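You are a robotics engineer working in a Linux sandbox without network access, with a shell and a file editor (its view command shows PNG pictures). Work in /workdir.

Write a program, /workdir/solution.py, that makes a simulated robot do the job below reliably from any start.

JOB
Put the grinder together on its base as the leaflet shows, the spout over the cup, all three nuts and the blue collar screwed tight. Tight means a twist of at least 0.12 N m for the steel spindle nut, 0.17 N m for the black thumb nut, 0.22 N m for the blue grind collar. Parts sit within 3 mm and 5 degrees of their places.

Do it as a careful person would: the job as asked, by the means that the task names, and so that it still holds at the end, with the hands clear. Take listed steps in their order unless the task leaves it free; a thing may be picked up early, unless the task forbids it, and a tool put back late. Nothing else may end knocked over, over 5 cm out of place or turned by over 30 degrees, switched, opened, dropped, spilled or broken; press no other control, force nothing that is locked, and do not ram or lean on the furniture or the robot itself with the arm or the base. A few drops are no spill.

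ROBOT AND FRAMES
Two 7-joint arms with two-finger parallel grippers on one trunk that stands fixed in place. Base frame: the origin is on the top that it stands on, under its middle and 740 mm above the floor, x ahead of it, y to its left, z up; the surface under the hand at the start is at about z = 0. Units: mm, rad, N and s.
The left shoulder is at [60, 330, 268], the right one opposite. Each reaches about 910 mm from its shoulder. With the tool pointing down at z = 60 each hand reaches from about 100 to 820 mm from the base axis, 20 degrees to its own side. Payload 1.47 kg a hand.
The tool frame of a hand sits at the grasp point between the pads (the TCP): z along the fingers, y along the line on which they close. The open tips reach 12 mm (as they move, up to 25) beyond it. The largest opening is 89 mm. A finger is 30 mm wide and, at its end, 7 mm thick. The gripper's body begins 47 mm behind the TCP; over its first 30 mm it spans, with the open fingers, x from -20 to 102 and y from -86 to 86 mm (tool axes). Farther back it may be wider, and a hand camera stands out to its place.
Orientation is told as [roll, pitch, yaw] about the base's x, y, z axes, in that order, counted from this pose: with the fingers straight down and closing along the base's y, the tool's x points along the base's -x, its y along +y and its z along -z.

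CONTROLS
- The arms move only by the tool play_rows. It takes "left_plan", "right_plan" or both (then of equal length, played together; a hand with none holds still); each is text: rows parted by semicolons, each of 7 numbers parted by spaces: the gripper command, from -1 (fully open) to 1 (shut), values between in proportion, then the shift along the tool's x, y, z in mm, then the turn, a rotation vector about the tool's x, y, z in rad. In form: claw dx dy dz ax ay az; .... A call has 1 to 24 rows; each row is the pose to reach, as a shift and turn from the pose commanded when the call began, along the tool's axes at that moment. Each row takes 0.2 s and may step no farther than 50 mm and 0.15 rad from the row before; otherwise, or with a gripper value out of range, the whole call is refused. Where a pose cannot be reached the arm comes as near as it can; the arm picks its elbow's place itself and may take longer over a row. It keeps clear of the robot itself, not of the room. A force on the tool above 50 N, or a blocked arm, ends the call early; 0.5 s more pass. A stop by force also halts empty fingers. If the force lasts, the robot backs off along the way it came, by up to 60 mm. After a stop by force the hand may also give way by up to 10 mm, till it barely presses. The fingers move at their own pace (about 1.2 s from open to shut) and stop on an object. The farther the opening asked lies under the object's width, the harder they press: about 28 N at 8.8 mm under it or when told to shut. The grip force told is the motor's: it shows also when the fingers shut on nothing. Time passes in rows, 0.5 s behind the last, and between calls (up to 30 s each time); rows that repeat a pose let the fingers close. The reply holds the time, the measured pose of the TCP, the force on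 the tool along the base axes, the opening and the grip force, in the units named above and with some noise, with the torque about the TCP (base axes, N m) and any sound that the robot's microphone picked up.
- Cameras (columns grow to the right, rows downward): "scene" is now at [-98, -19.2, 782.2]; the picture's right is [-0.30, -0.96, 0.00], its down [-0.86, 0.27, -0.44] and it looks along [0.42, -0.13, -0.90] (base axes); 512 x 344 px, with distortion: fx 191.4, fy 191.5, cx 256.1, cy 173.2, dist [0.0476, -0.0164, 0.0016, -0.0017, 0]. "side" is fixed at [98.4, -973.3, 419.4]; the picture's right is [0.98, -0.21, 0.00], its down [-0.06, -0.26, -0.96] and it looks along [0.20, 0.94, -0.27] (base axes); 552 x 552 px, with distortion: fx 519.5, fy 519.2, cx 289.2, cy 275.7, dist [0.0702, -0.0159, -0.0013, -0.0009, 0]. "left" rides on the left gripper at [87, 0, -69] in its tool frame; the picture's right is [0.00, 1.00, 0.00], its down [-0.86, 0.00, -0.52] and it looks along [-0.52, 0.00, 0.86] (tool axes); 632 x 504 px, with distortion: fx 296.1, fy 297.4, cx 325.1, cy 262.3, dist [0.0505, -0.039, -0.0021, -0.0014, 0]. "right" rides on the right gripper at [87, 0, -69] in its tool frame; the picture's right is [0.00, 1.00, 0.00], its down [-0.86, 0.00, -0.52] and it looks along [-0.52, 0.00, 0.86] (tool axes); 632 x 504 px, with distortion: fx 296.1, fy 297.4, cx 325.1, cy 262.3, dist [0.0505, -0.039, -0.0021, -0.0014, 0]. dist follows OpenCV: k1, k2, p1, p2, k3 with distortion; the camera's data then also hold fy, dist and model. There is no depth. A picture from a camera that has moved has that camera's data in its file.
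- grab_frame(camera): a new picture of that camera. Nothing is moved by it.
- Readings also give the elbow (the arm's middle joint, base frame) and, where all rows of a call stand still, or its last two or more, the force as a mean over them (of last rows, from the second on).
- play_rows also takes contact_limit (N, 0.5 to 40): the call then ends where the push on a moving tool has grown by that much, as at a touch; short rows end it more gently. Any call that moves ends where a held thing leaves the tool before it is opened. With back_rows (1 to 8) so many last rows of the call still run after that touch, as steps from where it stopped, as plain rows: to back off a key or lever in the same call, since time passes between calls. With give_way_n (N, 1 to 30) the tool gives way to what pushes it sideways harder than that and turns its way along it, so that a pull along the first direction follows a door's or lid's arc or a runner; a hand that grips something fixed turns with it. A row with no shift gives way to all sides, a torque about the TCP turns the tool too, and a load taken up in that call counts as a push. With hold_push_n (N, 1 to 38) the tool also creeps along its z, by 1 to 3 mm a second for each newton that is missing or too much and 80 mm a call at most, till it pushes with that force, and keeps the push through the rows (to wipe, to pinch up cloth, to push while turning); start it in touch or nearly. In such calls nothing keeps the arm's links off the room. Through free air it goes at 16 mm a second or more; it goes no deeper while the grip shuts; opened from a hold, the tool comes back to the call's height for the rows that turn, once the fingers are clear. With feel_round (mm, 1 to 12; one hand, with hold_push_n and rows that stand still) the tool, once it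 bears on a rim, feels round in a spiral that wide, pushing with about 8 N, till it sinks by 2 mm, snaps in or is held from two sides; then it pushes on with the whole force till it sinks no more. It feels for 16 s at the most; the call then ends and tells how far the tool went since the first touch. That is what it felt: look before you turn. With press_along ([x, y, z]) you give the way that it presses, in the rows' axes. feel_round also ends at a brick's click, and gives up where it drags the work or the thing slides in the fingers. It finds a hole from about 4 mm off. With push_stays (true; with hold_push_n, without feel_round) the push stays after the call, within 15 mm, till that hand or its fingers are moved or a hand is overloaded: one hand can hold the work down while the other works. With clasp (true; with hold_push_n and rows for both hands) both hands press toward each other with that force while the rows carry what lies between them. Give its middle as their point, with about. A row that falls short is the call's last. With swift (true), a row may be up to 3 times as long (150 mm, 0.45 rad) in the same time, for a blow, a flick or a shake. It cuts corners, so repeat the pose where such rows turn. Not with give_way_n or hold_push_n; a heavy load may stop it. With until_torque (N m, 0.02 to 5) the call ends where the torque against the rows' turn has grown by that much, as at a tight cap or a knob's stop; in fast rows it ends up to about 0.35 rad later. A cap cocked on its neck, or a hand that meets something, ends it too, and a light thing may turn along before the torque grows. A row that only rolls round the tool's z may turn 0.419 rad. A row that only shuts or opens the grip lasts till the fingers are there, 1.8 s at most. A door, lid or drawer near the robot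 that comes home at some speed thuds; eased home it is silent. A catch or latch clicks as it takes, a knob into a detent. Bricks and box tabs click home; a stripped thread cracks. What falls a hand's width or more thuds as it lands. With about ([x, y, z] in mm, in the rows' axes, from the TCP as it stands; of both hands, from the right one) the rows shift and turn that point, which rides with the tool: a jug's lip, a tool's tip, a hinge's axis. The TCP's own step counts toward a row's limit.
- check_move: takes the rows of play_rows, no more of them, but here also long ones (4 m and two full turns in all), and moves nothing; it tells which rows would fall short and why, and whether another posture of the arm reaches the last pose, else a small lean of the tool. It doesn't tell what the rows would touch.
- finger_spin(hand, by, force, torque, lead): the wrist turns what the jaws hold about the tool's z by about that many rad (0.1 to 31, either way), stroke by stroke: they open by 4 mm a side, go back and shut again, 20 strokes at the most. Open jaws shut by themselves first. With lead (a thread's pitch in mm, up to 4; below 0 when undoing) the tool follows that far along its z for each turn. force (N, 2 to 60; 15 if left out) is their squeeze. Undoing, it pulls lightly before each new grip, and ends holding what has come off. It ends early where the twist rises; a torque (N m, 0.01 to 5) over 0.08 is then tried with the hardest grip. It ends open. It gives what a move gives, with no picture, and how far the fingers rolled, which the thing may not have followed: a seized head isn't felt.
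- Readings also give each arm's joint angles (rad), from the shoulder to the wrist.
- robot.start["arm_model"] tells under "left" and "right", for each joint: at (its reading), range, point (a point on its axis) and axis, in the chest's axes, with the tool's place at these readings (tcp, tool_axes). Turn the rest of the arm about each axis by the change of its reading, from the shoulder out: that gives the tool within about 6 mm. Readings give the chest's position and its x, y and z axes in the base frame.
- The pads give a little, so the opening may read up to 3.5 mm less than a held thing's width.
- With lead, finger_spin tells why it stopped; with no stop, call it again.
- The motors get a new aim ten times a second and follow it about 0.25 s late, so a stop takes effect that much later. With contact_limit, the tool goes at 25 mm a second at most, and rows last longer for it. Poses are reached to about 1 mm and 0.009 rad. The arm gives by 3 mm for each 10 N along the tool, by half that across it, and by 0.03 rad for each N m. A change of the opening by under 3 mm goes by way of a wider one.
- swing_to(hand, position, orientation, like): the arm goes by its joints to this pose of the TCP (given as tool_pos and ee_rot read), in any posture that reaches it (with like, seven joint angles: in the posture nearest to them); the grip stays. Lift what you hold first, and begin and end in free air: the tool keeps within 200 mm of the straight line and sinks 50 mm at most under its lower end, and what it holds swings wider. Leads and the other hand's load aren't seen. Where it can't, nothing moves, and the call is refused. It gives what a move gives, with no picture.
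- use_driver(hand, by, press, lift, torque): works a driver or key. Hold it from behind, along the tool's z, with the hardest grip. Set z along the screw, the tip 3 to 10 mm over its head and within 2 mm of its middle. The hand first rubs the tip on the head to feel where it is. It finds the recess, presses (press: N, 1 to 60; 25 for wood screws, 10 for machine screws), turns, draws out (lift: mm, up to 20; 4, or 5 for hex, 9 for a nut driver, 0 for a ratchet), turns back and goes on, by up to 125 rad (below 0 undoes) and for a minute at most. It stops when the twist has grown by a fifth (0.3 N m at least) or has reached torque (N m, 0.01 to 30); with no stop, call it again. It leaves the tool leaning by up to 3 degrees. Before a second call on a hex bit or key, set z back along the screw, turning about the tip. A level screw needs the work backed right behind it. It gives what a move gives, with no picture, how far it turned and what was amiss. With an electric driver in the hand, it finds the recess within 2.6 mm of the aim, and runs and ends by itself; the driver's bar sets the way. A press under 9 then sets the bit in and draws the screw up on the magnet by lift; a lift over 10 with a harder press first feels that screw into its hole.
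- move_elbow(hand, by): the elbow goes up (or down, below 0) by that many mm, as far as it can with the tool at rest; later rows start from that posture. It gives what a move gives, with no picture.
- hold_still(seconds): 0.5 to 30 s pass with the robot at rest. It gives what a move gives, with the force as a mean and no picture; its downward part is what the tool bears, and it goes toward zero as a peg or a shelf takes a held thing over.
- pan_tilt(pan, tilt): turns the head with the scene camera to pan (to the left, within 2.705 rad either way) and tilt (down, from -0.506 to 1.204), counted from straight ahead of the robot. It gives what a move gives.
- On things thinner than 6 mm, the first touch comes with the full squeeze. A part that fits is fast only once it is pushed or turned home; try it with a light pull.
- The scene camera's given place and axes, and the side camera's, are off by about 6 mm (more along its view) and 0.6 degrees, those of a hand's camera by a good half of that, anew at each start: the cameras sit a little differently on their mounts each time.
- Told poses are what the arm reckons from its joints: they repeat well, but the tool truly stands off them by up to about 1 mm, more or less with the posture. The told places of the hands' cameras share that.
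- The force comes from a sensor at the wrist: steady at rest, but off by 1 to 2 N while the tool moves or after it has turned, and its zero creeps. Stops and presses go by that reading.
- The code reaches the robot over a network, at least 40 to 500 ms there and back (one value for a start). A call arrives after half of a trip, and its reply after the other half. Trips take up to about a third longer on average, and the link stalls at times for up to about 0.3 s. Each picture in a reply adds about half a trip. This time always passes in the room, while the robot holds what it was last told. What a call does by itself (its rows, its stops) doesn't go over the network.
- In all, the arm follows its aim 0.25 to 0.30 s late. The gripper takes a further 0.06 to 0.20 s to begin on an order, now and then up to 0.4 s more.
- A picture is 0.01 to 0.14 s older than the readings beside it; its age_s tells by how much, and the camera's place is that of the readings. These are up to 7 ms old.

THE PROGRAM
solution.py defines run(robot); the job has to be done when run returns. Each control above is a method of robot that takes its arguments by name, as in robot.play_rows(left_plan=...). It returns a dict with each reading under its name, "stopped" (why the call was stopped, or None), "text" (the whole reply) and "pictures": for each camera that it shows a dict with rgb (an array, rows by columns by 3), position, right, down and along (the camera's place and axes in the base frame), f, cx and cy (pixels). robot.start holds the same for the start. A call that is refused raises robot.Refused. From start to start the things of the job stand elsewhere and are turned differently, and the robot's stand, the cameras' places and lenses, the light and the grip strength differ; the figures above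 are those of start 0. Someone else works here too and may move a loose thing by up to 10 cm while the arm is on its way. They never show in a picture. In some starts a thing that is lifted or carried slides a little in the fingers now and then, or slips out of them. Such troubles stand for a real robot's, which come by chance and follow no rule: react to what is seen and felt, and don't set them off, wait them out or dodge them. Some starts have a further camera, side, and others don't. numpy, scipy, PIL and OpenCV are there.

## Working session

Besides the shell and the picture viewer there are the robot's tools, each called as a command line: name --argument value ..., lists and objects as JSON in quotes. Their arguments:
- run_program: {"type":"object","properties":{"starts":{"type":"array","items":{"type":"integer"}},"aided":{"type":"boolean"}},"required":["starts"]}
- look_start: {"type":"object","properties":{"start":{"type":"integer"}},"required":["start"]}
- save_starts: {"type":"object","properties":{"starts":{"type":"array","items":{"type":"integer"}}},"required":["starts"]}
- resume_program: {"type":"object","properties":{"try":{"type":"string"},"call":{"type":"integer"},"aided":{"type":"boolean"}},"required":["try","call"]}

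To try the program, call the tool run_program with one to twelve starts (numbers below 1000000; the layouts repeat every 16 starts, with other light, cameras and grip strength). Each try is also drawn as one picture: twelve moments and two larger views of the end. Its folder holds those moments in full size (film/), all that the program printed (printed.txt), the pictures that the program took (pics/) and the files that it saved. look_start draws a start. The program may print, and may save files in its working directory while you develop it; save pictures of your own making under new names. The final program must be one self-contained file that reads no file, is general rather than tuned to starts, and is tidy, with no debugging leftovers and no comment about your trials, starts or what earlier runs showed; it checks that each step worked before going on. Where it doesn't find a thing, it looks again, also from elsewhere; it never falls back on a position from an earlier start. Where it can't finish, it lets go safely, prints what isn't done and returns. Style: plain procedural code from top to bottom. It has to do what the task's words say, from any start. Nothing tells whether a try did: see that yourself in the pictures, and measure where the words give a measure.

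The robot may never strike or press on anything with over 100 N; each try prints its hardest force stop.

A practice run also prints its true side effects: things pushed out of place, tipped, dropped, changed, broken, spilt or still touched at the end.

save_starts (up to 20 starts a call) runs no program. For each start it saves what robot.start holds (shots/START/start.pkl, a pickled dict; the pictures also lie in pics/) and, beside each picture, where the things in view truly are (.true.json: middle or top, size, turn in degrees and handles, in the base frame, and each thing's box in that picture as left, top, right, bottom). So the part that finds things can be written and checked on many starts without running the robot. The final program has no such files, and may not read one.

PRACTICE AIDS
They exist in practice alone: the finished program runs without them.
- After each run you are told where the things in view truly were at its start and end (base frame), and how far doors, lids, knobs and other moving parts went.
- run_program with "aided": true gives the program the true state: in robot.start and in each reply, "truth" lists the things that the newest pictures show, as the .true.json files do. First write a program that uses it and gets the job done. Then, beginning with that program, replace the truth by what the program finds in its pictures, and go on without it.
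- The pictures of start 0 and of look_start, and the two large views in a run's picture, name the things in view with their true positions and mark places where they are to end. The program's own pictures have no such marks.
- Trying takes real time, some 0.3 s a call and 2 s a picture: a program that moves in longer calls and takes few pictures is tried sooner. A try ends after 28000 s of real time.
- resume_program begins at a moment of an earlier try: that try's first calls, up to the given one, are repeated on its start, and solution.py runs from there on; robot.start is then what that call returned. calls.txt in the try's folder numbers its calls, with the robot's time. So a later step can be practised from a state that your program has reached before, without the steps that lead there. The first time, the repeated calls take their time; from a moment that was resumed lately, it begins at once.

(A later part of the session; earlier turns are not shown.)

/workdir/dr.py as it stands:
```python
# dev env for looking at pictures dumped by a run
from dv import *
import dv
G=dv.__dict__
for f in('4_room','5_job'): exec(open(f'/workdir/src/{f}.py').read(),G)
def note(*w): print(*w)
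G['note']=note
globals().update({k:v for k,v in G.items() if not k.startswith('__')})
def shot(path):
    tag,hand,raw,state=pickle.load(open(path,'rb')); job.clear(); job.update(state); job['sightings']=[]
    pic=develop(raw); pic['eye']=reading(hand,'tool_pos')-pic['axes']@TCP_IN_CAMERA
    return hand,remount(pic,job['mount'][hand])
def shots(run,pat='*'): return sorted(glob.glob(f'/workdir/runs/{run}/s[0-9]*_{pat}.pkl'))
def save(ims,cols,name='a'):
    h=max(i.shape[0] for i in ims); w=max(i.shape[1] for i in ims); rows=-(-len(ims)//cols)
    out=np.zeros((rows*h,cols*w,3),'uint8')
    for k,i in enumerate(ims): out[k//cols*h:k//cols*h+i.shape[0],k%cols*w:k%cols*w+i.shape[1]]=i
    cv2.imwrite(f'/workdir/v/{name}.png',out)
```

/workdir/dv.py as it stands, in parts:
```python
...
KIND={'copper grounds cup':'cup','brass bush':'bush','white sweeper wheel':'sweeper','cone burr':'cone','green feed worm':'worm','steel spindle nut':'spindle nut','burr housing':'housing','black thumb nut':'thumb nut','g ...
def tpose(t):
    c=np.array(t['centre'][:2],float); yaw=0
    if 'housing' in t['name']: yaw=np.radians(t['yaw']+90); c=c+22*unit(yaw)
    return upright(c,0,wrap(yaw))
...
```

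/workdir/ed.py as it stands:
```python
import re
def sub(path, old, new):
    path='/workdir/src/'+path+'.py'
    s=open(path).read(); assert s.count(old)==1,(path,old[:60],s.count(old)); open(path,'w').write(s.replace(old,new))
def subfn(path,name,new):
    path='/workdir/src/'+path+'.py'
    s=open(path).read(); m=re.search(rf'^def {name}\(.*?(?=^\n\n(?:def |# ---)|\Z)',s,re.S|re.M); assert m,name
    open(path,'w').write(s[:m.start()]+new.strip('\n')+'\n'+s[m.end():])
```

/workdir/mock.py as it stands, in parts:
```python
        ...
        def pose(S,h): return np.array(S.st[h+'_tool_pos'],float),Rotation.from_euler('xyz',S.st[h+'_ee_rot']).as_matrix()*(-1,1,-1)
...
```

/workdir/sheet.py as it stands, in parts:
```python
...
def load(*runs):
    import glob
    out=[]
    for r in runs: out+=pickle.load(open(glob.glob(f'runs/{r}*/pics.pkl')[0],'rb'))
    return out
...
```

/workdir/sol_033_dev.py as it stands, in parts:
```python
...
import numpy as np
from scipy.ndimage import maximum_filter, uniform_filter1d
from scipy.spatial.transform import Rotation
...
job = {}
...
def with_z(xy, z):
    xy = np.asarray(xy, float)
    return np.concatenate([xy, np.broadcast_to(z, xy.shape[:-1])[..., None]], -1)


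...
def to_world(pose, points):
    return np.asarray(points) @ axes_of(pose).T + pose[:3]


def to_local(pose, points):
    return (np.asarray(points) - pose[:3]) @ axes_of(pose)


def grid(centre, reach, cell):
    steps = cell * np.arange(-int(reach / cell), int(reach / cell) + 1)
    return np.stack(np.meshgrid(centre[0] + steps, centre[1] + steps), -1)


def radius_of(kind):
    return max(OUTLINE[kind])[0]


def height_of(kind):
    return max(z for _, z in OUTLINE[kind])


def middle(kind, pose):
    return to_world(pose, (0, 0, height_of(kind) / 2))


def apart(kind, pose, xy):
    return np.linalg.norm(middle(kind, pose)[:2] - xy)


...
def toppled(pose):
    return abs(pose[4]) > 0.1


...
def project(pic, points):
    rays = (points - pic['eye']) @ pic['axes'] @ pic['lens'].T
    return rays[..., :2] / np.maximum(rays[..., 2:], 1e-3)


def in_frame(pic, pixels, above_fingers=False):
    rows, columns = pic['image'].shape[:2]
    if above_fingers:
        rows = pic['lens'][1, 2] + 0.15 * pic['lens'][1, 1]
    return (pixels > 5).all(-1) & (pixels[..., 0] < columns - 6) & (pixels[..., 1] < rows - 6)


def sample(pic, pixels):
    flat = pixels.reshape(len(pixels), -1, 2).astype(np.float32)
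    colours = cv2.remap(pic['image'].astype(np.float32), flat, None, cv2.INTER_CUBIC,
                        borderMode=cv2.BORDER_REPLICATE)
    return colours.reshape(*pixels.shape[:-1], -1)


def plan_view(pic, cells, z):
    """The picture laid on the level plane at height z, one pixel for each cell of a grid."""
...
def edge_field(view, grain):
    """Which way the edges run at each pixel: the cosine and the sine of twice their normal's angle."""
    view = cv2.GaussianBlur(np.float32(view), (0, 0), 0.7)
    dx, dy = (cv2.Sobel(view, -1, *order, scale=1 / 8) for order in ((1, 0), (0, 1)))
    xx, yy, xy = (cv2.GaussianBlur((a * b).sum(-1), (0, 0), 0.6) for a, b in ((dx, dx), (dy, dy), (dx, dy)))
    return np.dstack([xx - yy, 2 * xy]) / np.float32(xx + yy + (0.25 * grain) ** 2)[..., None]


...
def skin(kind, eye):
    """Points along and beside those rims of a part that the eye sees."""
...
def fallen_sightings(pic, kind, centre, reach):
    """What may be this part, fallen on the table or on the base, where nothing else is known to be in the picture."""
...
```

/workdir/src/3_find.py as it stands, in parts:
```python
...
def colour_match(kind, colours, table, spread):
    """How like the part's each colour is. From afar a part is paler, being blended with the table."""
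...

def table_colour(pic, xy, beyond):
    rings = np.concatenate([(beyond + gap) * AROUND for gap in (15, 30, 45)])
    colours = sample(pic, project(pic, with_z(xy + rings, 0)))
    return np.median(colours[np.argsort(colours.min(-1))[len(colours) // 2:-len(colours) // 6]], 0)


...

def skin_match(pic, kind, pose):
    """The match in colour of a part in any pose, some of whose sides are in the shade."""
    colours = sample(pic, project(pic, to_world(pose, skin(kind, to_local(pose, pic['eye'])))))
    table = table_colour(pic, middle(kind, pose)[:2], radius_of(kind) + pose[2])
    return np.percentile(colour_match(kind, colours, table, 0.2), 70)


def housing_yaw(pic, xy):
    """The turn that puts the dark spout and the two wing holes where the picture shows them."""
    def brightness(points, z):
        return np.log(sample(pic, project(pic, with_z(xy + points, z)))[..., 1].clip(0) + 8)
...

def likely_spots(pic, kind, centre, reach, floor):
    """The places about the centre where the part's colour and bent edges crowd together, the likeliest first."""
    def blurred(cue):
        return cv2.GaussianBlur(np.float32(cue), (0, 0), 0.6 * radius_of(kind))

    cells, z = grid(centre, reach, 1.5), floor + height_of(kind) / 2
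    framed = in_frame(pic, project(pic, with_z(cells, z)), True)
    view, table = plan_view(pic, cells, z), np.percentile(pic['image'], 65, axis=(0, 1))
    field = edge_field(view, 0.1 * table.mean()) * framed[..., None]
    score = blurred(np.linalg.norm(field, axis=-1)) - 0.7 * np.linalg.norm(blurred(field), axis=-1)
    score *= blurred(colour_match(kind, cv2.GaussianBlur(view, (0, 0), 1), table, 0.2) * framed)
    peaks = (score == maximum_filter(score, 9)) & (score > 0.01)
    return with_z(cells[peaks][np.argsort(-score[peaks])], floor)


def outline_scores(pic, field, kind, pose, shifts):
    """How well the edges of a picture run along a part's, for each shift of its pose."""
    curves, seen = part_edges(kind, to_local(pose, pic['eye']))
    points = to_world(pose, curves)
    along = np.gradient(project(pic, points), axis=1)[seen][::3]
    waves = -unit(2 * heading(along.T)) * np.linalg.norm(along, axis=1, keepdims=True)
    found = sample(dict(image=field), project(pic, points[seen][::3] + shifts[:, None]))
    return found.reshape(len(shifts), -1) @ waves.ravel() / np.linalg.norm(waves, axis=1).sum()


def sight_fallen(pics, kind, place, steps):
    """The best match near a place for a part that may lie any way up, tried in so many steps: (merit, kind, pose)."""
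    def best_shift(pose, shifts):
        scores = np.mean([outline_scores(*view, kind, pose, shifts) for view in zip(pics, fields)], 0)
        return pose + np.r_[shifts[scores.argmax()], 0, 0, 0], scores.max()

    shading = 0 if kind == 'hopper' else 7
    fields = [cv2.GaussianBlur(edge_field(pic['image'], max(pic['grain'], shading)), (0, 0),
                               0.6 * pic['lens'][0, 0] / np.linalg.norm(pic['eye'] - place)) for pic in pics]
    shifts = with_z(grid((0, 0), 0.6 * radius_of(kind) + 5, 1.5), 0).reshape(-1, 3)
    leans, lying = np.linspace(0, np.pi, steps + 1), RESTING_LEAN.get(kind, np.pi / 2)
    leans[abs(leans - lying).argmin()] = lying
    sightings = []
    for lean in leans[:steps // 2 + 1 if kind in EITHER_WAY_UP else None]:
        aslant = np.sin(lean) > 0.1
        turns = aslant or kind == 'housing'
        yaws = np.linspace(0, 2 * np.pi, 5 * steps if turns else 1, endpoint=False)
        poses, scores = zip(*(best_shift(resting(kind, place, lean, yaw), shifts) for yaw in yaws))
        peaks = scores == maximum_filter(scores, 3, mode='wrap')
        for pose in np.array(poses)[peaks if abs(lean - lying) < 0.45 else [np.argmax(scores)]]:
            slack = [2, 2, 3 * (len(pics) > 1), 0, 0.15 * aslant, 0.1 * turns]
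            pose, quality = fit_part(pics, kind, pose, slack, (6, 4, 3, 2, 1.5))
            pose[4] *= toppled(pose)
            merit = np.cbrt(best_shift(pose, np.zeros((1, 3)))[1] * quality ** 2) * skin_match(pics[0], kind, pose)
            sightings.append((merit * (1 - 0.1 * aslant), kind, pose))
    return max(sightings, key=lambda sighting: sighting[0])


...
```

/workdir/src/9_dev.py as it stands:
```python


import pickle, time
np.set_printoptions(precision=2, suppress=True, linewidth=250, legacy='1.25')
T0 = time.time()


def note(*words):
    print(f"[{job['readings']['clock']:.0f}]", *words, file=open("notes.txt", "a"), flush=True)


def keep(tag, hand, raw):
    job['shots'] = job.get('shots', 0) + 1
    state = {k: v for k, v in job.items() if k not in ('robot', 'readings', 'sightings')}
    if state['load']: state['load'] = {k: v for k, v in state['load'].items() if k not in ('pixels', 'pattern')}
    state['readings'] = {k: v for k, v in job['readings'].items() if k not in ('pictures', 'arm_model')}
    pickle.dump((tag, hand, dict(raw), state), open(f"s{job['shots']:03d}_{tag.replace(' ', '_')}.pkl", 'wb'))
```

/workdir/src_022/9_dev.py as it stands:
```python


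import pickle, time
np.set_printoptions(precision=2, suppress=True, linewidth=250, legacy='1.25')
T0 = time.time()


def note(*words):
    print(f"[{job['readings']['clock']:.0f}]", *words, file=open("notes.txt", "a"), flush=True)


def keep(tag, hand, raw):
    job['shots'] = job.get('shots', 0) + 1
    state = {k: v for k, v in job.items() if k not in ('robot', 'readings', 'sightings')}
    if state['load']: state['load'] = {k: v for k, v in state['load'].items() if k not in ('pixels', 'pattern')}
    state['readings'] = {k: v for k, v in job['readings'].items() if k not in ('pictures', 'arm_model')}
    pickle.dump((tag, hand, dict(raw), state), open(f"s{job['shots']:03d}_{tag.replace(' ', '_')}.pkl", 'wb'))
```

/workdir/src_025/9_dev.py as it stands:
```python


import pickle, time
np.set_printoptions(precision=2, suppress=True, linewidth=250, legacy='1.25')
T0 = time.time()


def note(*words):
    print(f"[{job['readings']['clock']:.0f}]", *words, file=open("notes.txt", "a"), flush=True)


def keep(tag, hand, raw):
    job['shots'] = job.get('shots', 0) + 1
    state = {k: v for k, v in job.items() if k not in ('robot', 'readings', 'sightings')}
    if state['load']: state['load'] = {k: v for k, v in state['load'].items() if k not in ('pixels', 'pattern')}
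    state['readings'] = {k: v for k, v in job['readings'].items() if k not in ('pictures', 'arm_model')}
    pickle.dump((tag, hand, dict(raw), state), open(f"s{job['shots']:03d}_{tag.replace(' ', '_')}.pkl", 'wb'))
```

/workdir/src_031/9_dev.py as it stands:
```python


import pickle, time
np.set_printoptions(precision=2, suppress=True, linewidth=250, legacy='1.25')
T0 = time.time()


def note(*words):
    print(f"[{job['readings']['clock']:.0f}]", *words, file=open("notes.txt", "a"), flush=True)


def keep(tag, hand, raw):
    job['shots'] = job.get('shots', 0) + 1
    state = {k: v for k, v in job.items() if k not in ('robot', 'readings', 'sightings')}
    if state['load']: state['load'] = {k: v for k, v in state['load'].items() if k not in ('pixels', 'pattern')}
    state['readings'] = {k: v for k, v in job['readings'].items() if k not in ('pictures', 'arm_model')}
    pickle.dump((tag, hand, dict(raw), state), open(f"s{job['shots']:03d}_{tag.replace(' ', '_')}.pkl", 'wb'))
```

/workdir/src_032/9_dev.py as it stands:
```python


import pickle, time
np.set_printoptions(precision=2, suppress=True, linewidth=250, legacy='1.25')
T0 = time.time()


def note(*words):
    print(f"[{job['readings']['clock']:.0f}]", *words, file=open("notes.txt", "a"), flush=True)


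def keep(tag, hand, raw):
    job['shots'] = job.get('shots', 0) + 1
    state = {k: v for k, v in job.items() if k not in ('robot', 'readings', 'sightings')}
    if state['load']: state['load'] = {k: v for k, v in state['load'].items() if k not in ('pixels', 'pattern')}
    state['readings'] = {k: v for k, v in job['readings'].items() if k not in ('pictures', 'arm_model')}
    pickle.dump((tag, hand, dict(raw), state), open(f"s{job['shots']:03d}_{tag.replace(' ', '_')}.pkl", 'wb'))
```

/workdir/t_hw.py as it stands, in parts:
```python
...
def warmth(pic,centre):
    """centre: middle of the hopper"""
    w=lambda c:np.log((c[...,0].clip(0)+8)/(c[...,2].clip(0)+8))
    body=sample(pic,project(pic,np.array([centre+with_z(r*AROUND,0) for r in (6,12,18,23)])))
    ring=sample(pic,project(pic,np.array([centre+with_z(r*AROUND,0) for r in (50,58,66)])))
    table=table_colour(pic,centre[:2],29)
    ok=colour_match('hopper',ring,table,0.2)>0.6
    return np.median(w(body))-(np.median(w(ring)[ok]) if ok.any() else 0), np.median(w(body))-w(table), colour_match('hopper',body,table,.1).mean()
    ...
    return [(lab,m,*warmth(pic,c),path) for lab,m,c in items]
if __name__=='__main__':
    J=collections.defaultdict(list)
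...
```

```bash
cd /workdir && python3 - <<'EOF'
from ed import *
sub('1_head','import maximum_filter, uniform_filter1d','import maximum_filter, minimum_filter, uniform_filter1d')
sub('3_find','def table_colour(pic','''def warmth(colours):
    """How much more red than blue each colour has, as a logarithm."""
    return np.log((colours[..., 0].clip(0) + 8) / (colours[..., 2].clip(0) + 8))


def table_colour(pic''')
subfn('3_find','skin_match','''
def skin_match(pic, kind, pose):
    """The match in colour of a part in any pose, some of whose sides are in the shade."""
    colours = sample(pic, project(pic, to_world(pose, skin(kind, to_local(pose, pic['eye'])))))
    table = table_colour(pic, middle(kind, pose)[:2], radius_of(kind) + pose[2])
    match = np.percentile(colour_match(kind, colours, table, 0.2), 70)
    if kind == 'hopper':
        match *= np.clip((np.median(warmth(colours)) - warmth(table)) / 0.03, 0.65, 1.4)
    return match
''')
subfn('3_find','likely_spots','''
def likely_spots(pic, kind, centre, reach, floor):
    """The places about the centre where the part's colour and bent edges crowd together, the likeliest first.

    The clear hopper shows by the warm tinge that it gives to the plain table.
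    """
    def blurred(cue, share=0.6):
        return cv2.GaussianBlur(np.float32(cue), (0, 0), share * radius_of(kind))

    cells, z = grid(centre, reach, 1.5), floor + height_of(kind) / 2
    framed = in_frame(pic, project(pic, with_z(cells, z)), True)
    view, table = plan_view(pic, cells, z), np.percentile(pic['image'], 65, axis=(0, 1))
    match = colour_match(kind, cv2.GaussianBlur(view, (0, 0), 1), table, 0.2) * framed
    if kind == 'hopper':
        plain = minimum_filter(match, 7) > 0.6
        tinge = warmth(view) - blurred(warmth(view) * plain, 1.2) / (blurred(plain, 1.2) + 1e-3)
        score = blurred(tinge.clip(-0.08, 0.08) * plain, 0.4) * 2
    else:
        field = edge_field(view, 0.1 * table.mean()) * framed[..., None]
        score = blurred(np.linalg.norm(field, axis=-1)) - 0.7 * np.linalg.norm(blurred(field), axis=-1)
        score *= blurred(match)
    peaks = (score == maximum_filter(score, 9)) & (score > 0.01)
    return with_z(cells[peaks][np.argsort(-score[peaks])], floor)
''')
sub('3_find','''            pose[4] *= toppled(pose)
''','''            pose[4] *= toppled(pose)
            if kind == 'housing' and not toppled(pose):
                pose[5] += np.pi * (np.cos(housing_yaw(pics[0], pose[:2]) - pose[5]) < 0)
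''')
EOF
cat > t_hf.py <<'EOF'
from dr import *
from multiprocessing import Pool
kind='hopper'
def one(a):
    p,c,t=a; hand,pic=shot(p)
    centre,reach=(pic['eye'][:2]+0.4*pic['eye'][2]*pic['axes'][:2,2],440) if 'survey' in p else (pic['eye'][:2],180)
    job['misses']=[]; job['fallen']={}
    job['sightings']=[(0.9,KIND[o['name']],tpose(o)) for o in job['truth'] if o['name'] in KIND and KIND[o['name']]!='hopper' and o['centre'][2]<45]
    S=fallen_sightings(pic,kind,centre,reach)
    return p,[(round(m,2),round(apart(kind,q,c[:2])),round(q[4]*57.3)) for m,k,q in S],t
if __name__=='__main__':
    with Pool(2) as P: R=P.map(one,pickle.load(open('hl.pkl','rb')))
    for p,o,t in R: print(p[5:-4].replace('start','').replace('_hopper',''),t,*['%.2f/%d/%d'%x for x in o])
EOF
timeout 500 python3 t_hf.py | paste - - | column -t -s$'\t'
```

```text
bash: column: command not found
```

```bash
cd /workdir && timeout 500 python3 t_hf.py | paste - - 
```

```text
023_0/s353_survey 90 0.48/3/47 0.12/260/69	023_0/s354_survey 90 0.43/8/67 0.10/236/67
023_0/s355_close 90 0.37/9/137	023_0/s356_close 90 0.32/10/180 0.20/216/135 0.15/214/71
023_0/s357_close 90 0.31/13/69 0.15/208/70 0.14/159/134	023_0/s359_close 69 0.46/1/69 0.21/207/132
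023_0/s360_close 69 0.49/1/70 0.18/199/72 0.09/217/137	023_12/s296_survey 69 0.37/2/69
023_12/s297_survey 69 0.42/11/180 0.17/344/67	023_12/s336_close 69 0.56/1/69
023_12/s337_close 69 0.42/2/69	023_12/s338_close 69 0.30/10/180
023_2/s469_close 69 0.39/4/134	023_2/s470_close 69 0.35/2/69
023_2/s471_close 69 0.29/2/69 0.13/169/68	023_2/s501_close 69 0.37/2/69
023_2/s505_close 69 0.23/7/180	023_2/s506_close 69 0.38/2/69
023_2/s507_close 69 0.31/2/180 0.15/89/70 0.13/114/70	023_5/s265_survey 69 0.41/7/69
023_5/s266_survey 69 0.51/1/69	023_5/s271_close 69 0.32/12/134 0.11/280/47
023_5/s274_survey 69 0.37/6/69	023_5/s306_survey 69 0.40/3/69
023_5/s307_close 69 0.32/25/136 0.16/234/68 0.11/184/133	023_5/s310_survey 69 0.43/13/73
033_71/s232_survey 69 0.42/15/71	033_71/s237_survey 69 0.53/3/69
033_73/s214_survey 90 0.42/2/47	033_73/s215_survey 90 0.45/2/42 0.17/302/48
033_73/s216_close 90 0.33/13/180	033_73/s217_close 90 0.32/13/47
033_73/s218_close 90 0.31/16/69	033_73/s219_survey 90 0.47/4/77
033_73/s225_close 90 0.26/8/44	033_75/s187_survey 90 0.36/9/0
033_75/s206_close 90 0.32/13/180	033_75/s207_close 90 0.36/14/0
033_75/s208_close 90 0.36/17/133	033_75/s209_close 90 0.42/5/72
033_75/s210_close 90 0.40/2/0	033_76/s231_survey 69 0.76/1/69 0.40/190/135 0.20/285/134
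033_76/s232_survey 69 0.41/13/180 0.20/378/51	033_76/s233_close 69 0.78/0/69 0.40/198/68
033_76/s234_close 69 0.59/1/69 0.33/185/69	033_76/s235_close 69 0.40/5/0
033_77/s211_survey 69 0.56/1/69 0.13/235/66	033_77/s212_survey 69 0.41/8/180 0.15/261/68
033_77/s213_close 69 0.50/1/69	033_77/s214_close 69 0.60/1/69
033_77/s215_close 69 0.29/5/135 0.17/181/137	
```

```bash
cd /workdir && ls && wc -l src/*.py && cat build.py
```

```text
allot.pkl
ba.py
build.py
devlib.py
dr.py
dv.py
e1.py
e2.py
e23.py
e24.py
e25.py
e26.py
e27.py
e28.py
e29.py
e3.py
e30.py
e31.py
e4.py
e5.py
e6.py
e7.py
e8.py
ed.py
ef.py
ex1.txt
ex23.pkl
ex_last.pkl
exam.pkl
exp.py
fitbase.py
hl.pkl
hop.pkl
mk_ex.py
mk_exam.py
mk_hl.py
mock.py
mont.py
mount0r.npy
mounts.pkl
pics
prof.py
rp.py
runs
rz.py
seg.py
seg33.sh
sheet.py
shots
sight.pkl
sol_022.py
sol_025.py
sol_033_dev.py
solution.py
src
src_022
src_025
src_031
src_032
src_bak_0330
src_bak_0430
src_bak_0530
start0
t1.py
t_above.py
t_al.py
t_al2.py
t_al3.py
t_base.py
t_cal.py
t_cal2.py
t_cal3.py
t_dir.py
t_ex.py
t_exv.py
t_fall.py
t_find.py
t_find2.py
t_g.py
t_gr.py
t_hf.py
t_hl.py
t_hop.py
t_hop2.py
t_hop3.py
t_hop4.py
t_hs.py
t_hw.py
t_inv.py
t_inv4.py
t_land.py
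t_lay.py
t_lost.py
t_lost2.py
t_lost3.py
t_lost4.py
t_ly.py
t_moved.py
t_near.py
t_nut.py
t_out.py
t_r77.py
t_slide.py
t_slide2.py
t_tint.py
t_v.py
tru.py
v
vp.py
x_drop.py
x_drop2.py
x_drop3.py
x_flip.py
x_foot.py
x_res.py
  128 src/1_head.py
  303 src/2_vision.py
  196 src/3_find.py
  368 src/4_room.py
  739 src/5_job.py
   17 src/9_dev.py
 1751 total
import sys,re
src=''.join(open(f'/workdir/src/{f}.py').read() for f in('1_head','2_vision','3_find','4_room','5_job'))
if sys.argv[1]=='final':
    src=''.join(l for l in src.splitlines(True) if not l.rstrip().endswith('# dev')).replace('STEPS[:LAST]','STEPS')
    src=re.sub(r"picture\(hand, (?:'[a-z ]*'|tag)(?: \+ kind)?\)","picture(hand)",src).replace("def picture(hand, tag='')","def picture(hand)")
    src=re.sub(r", '(over|placed) '\)",")",src).replace("seat, tag):","seat):")
else: src+=open('/workdir/src/9_dev.py').read()+f'\nLAST = {sys.argv[1]}\n'
open('/workdir/solution.py','w').write(src); compile(src,'s','exec'); print(len(src.splitlines()),'lines')
```

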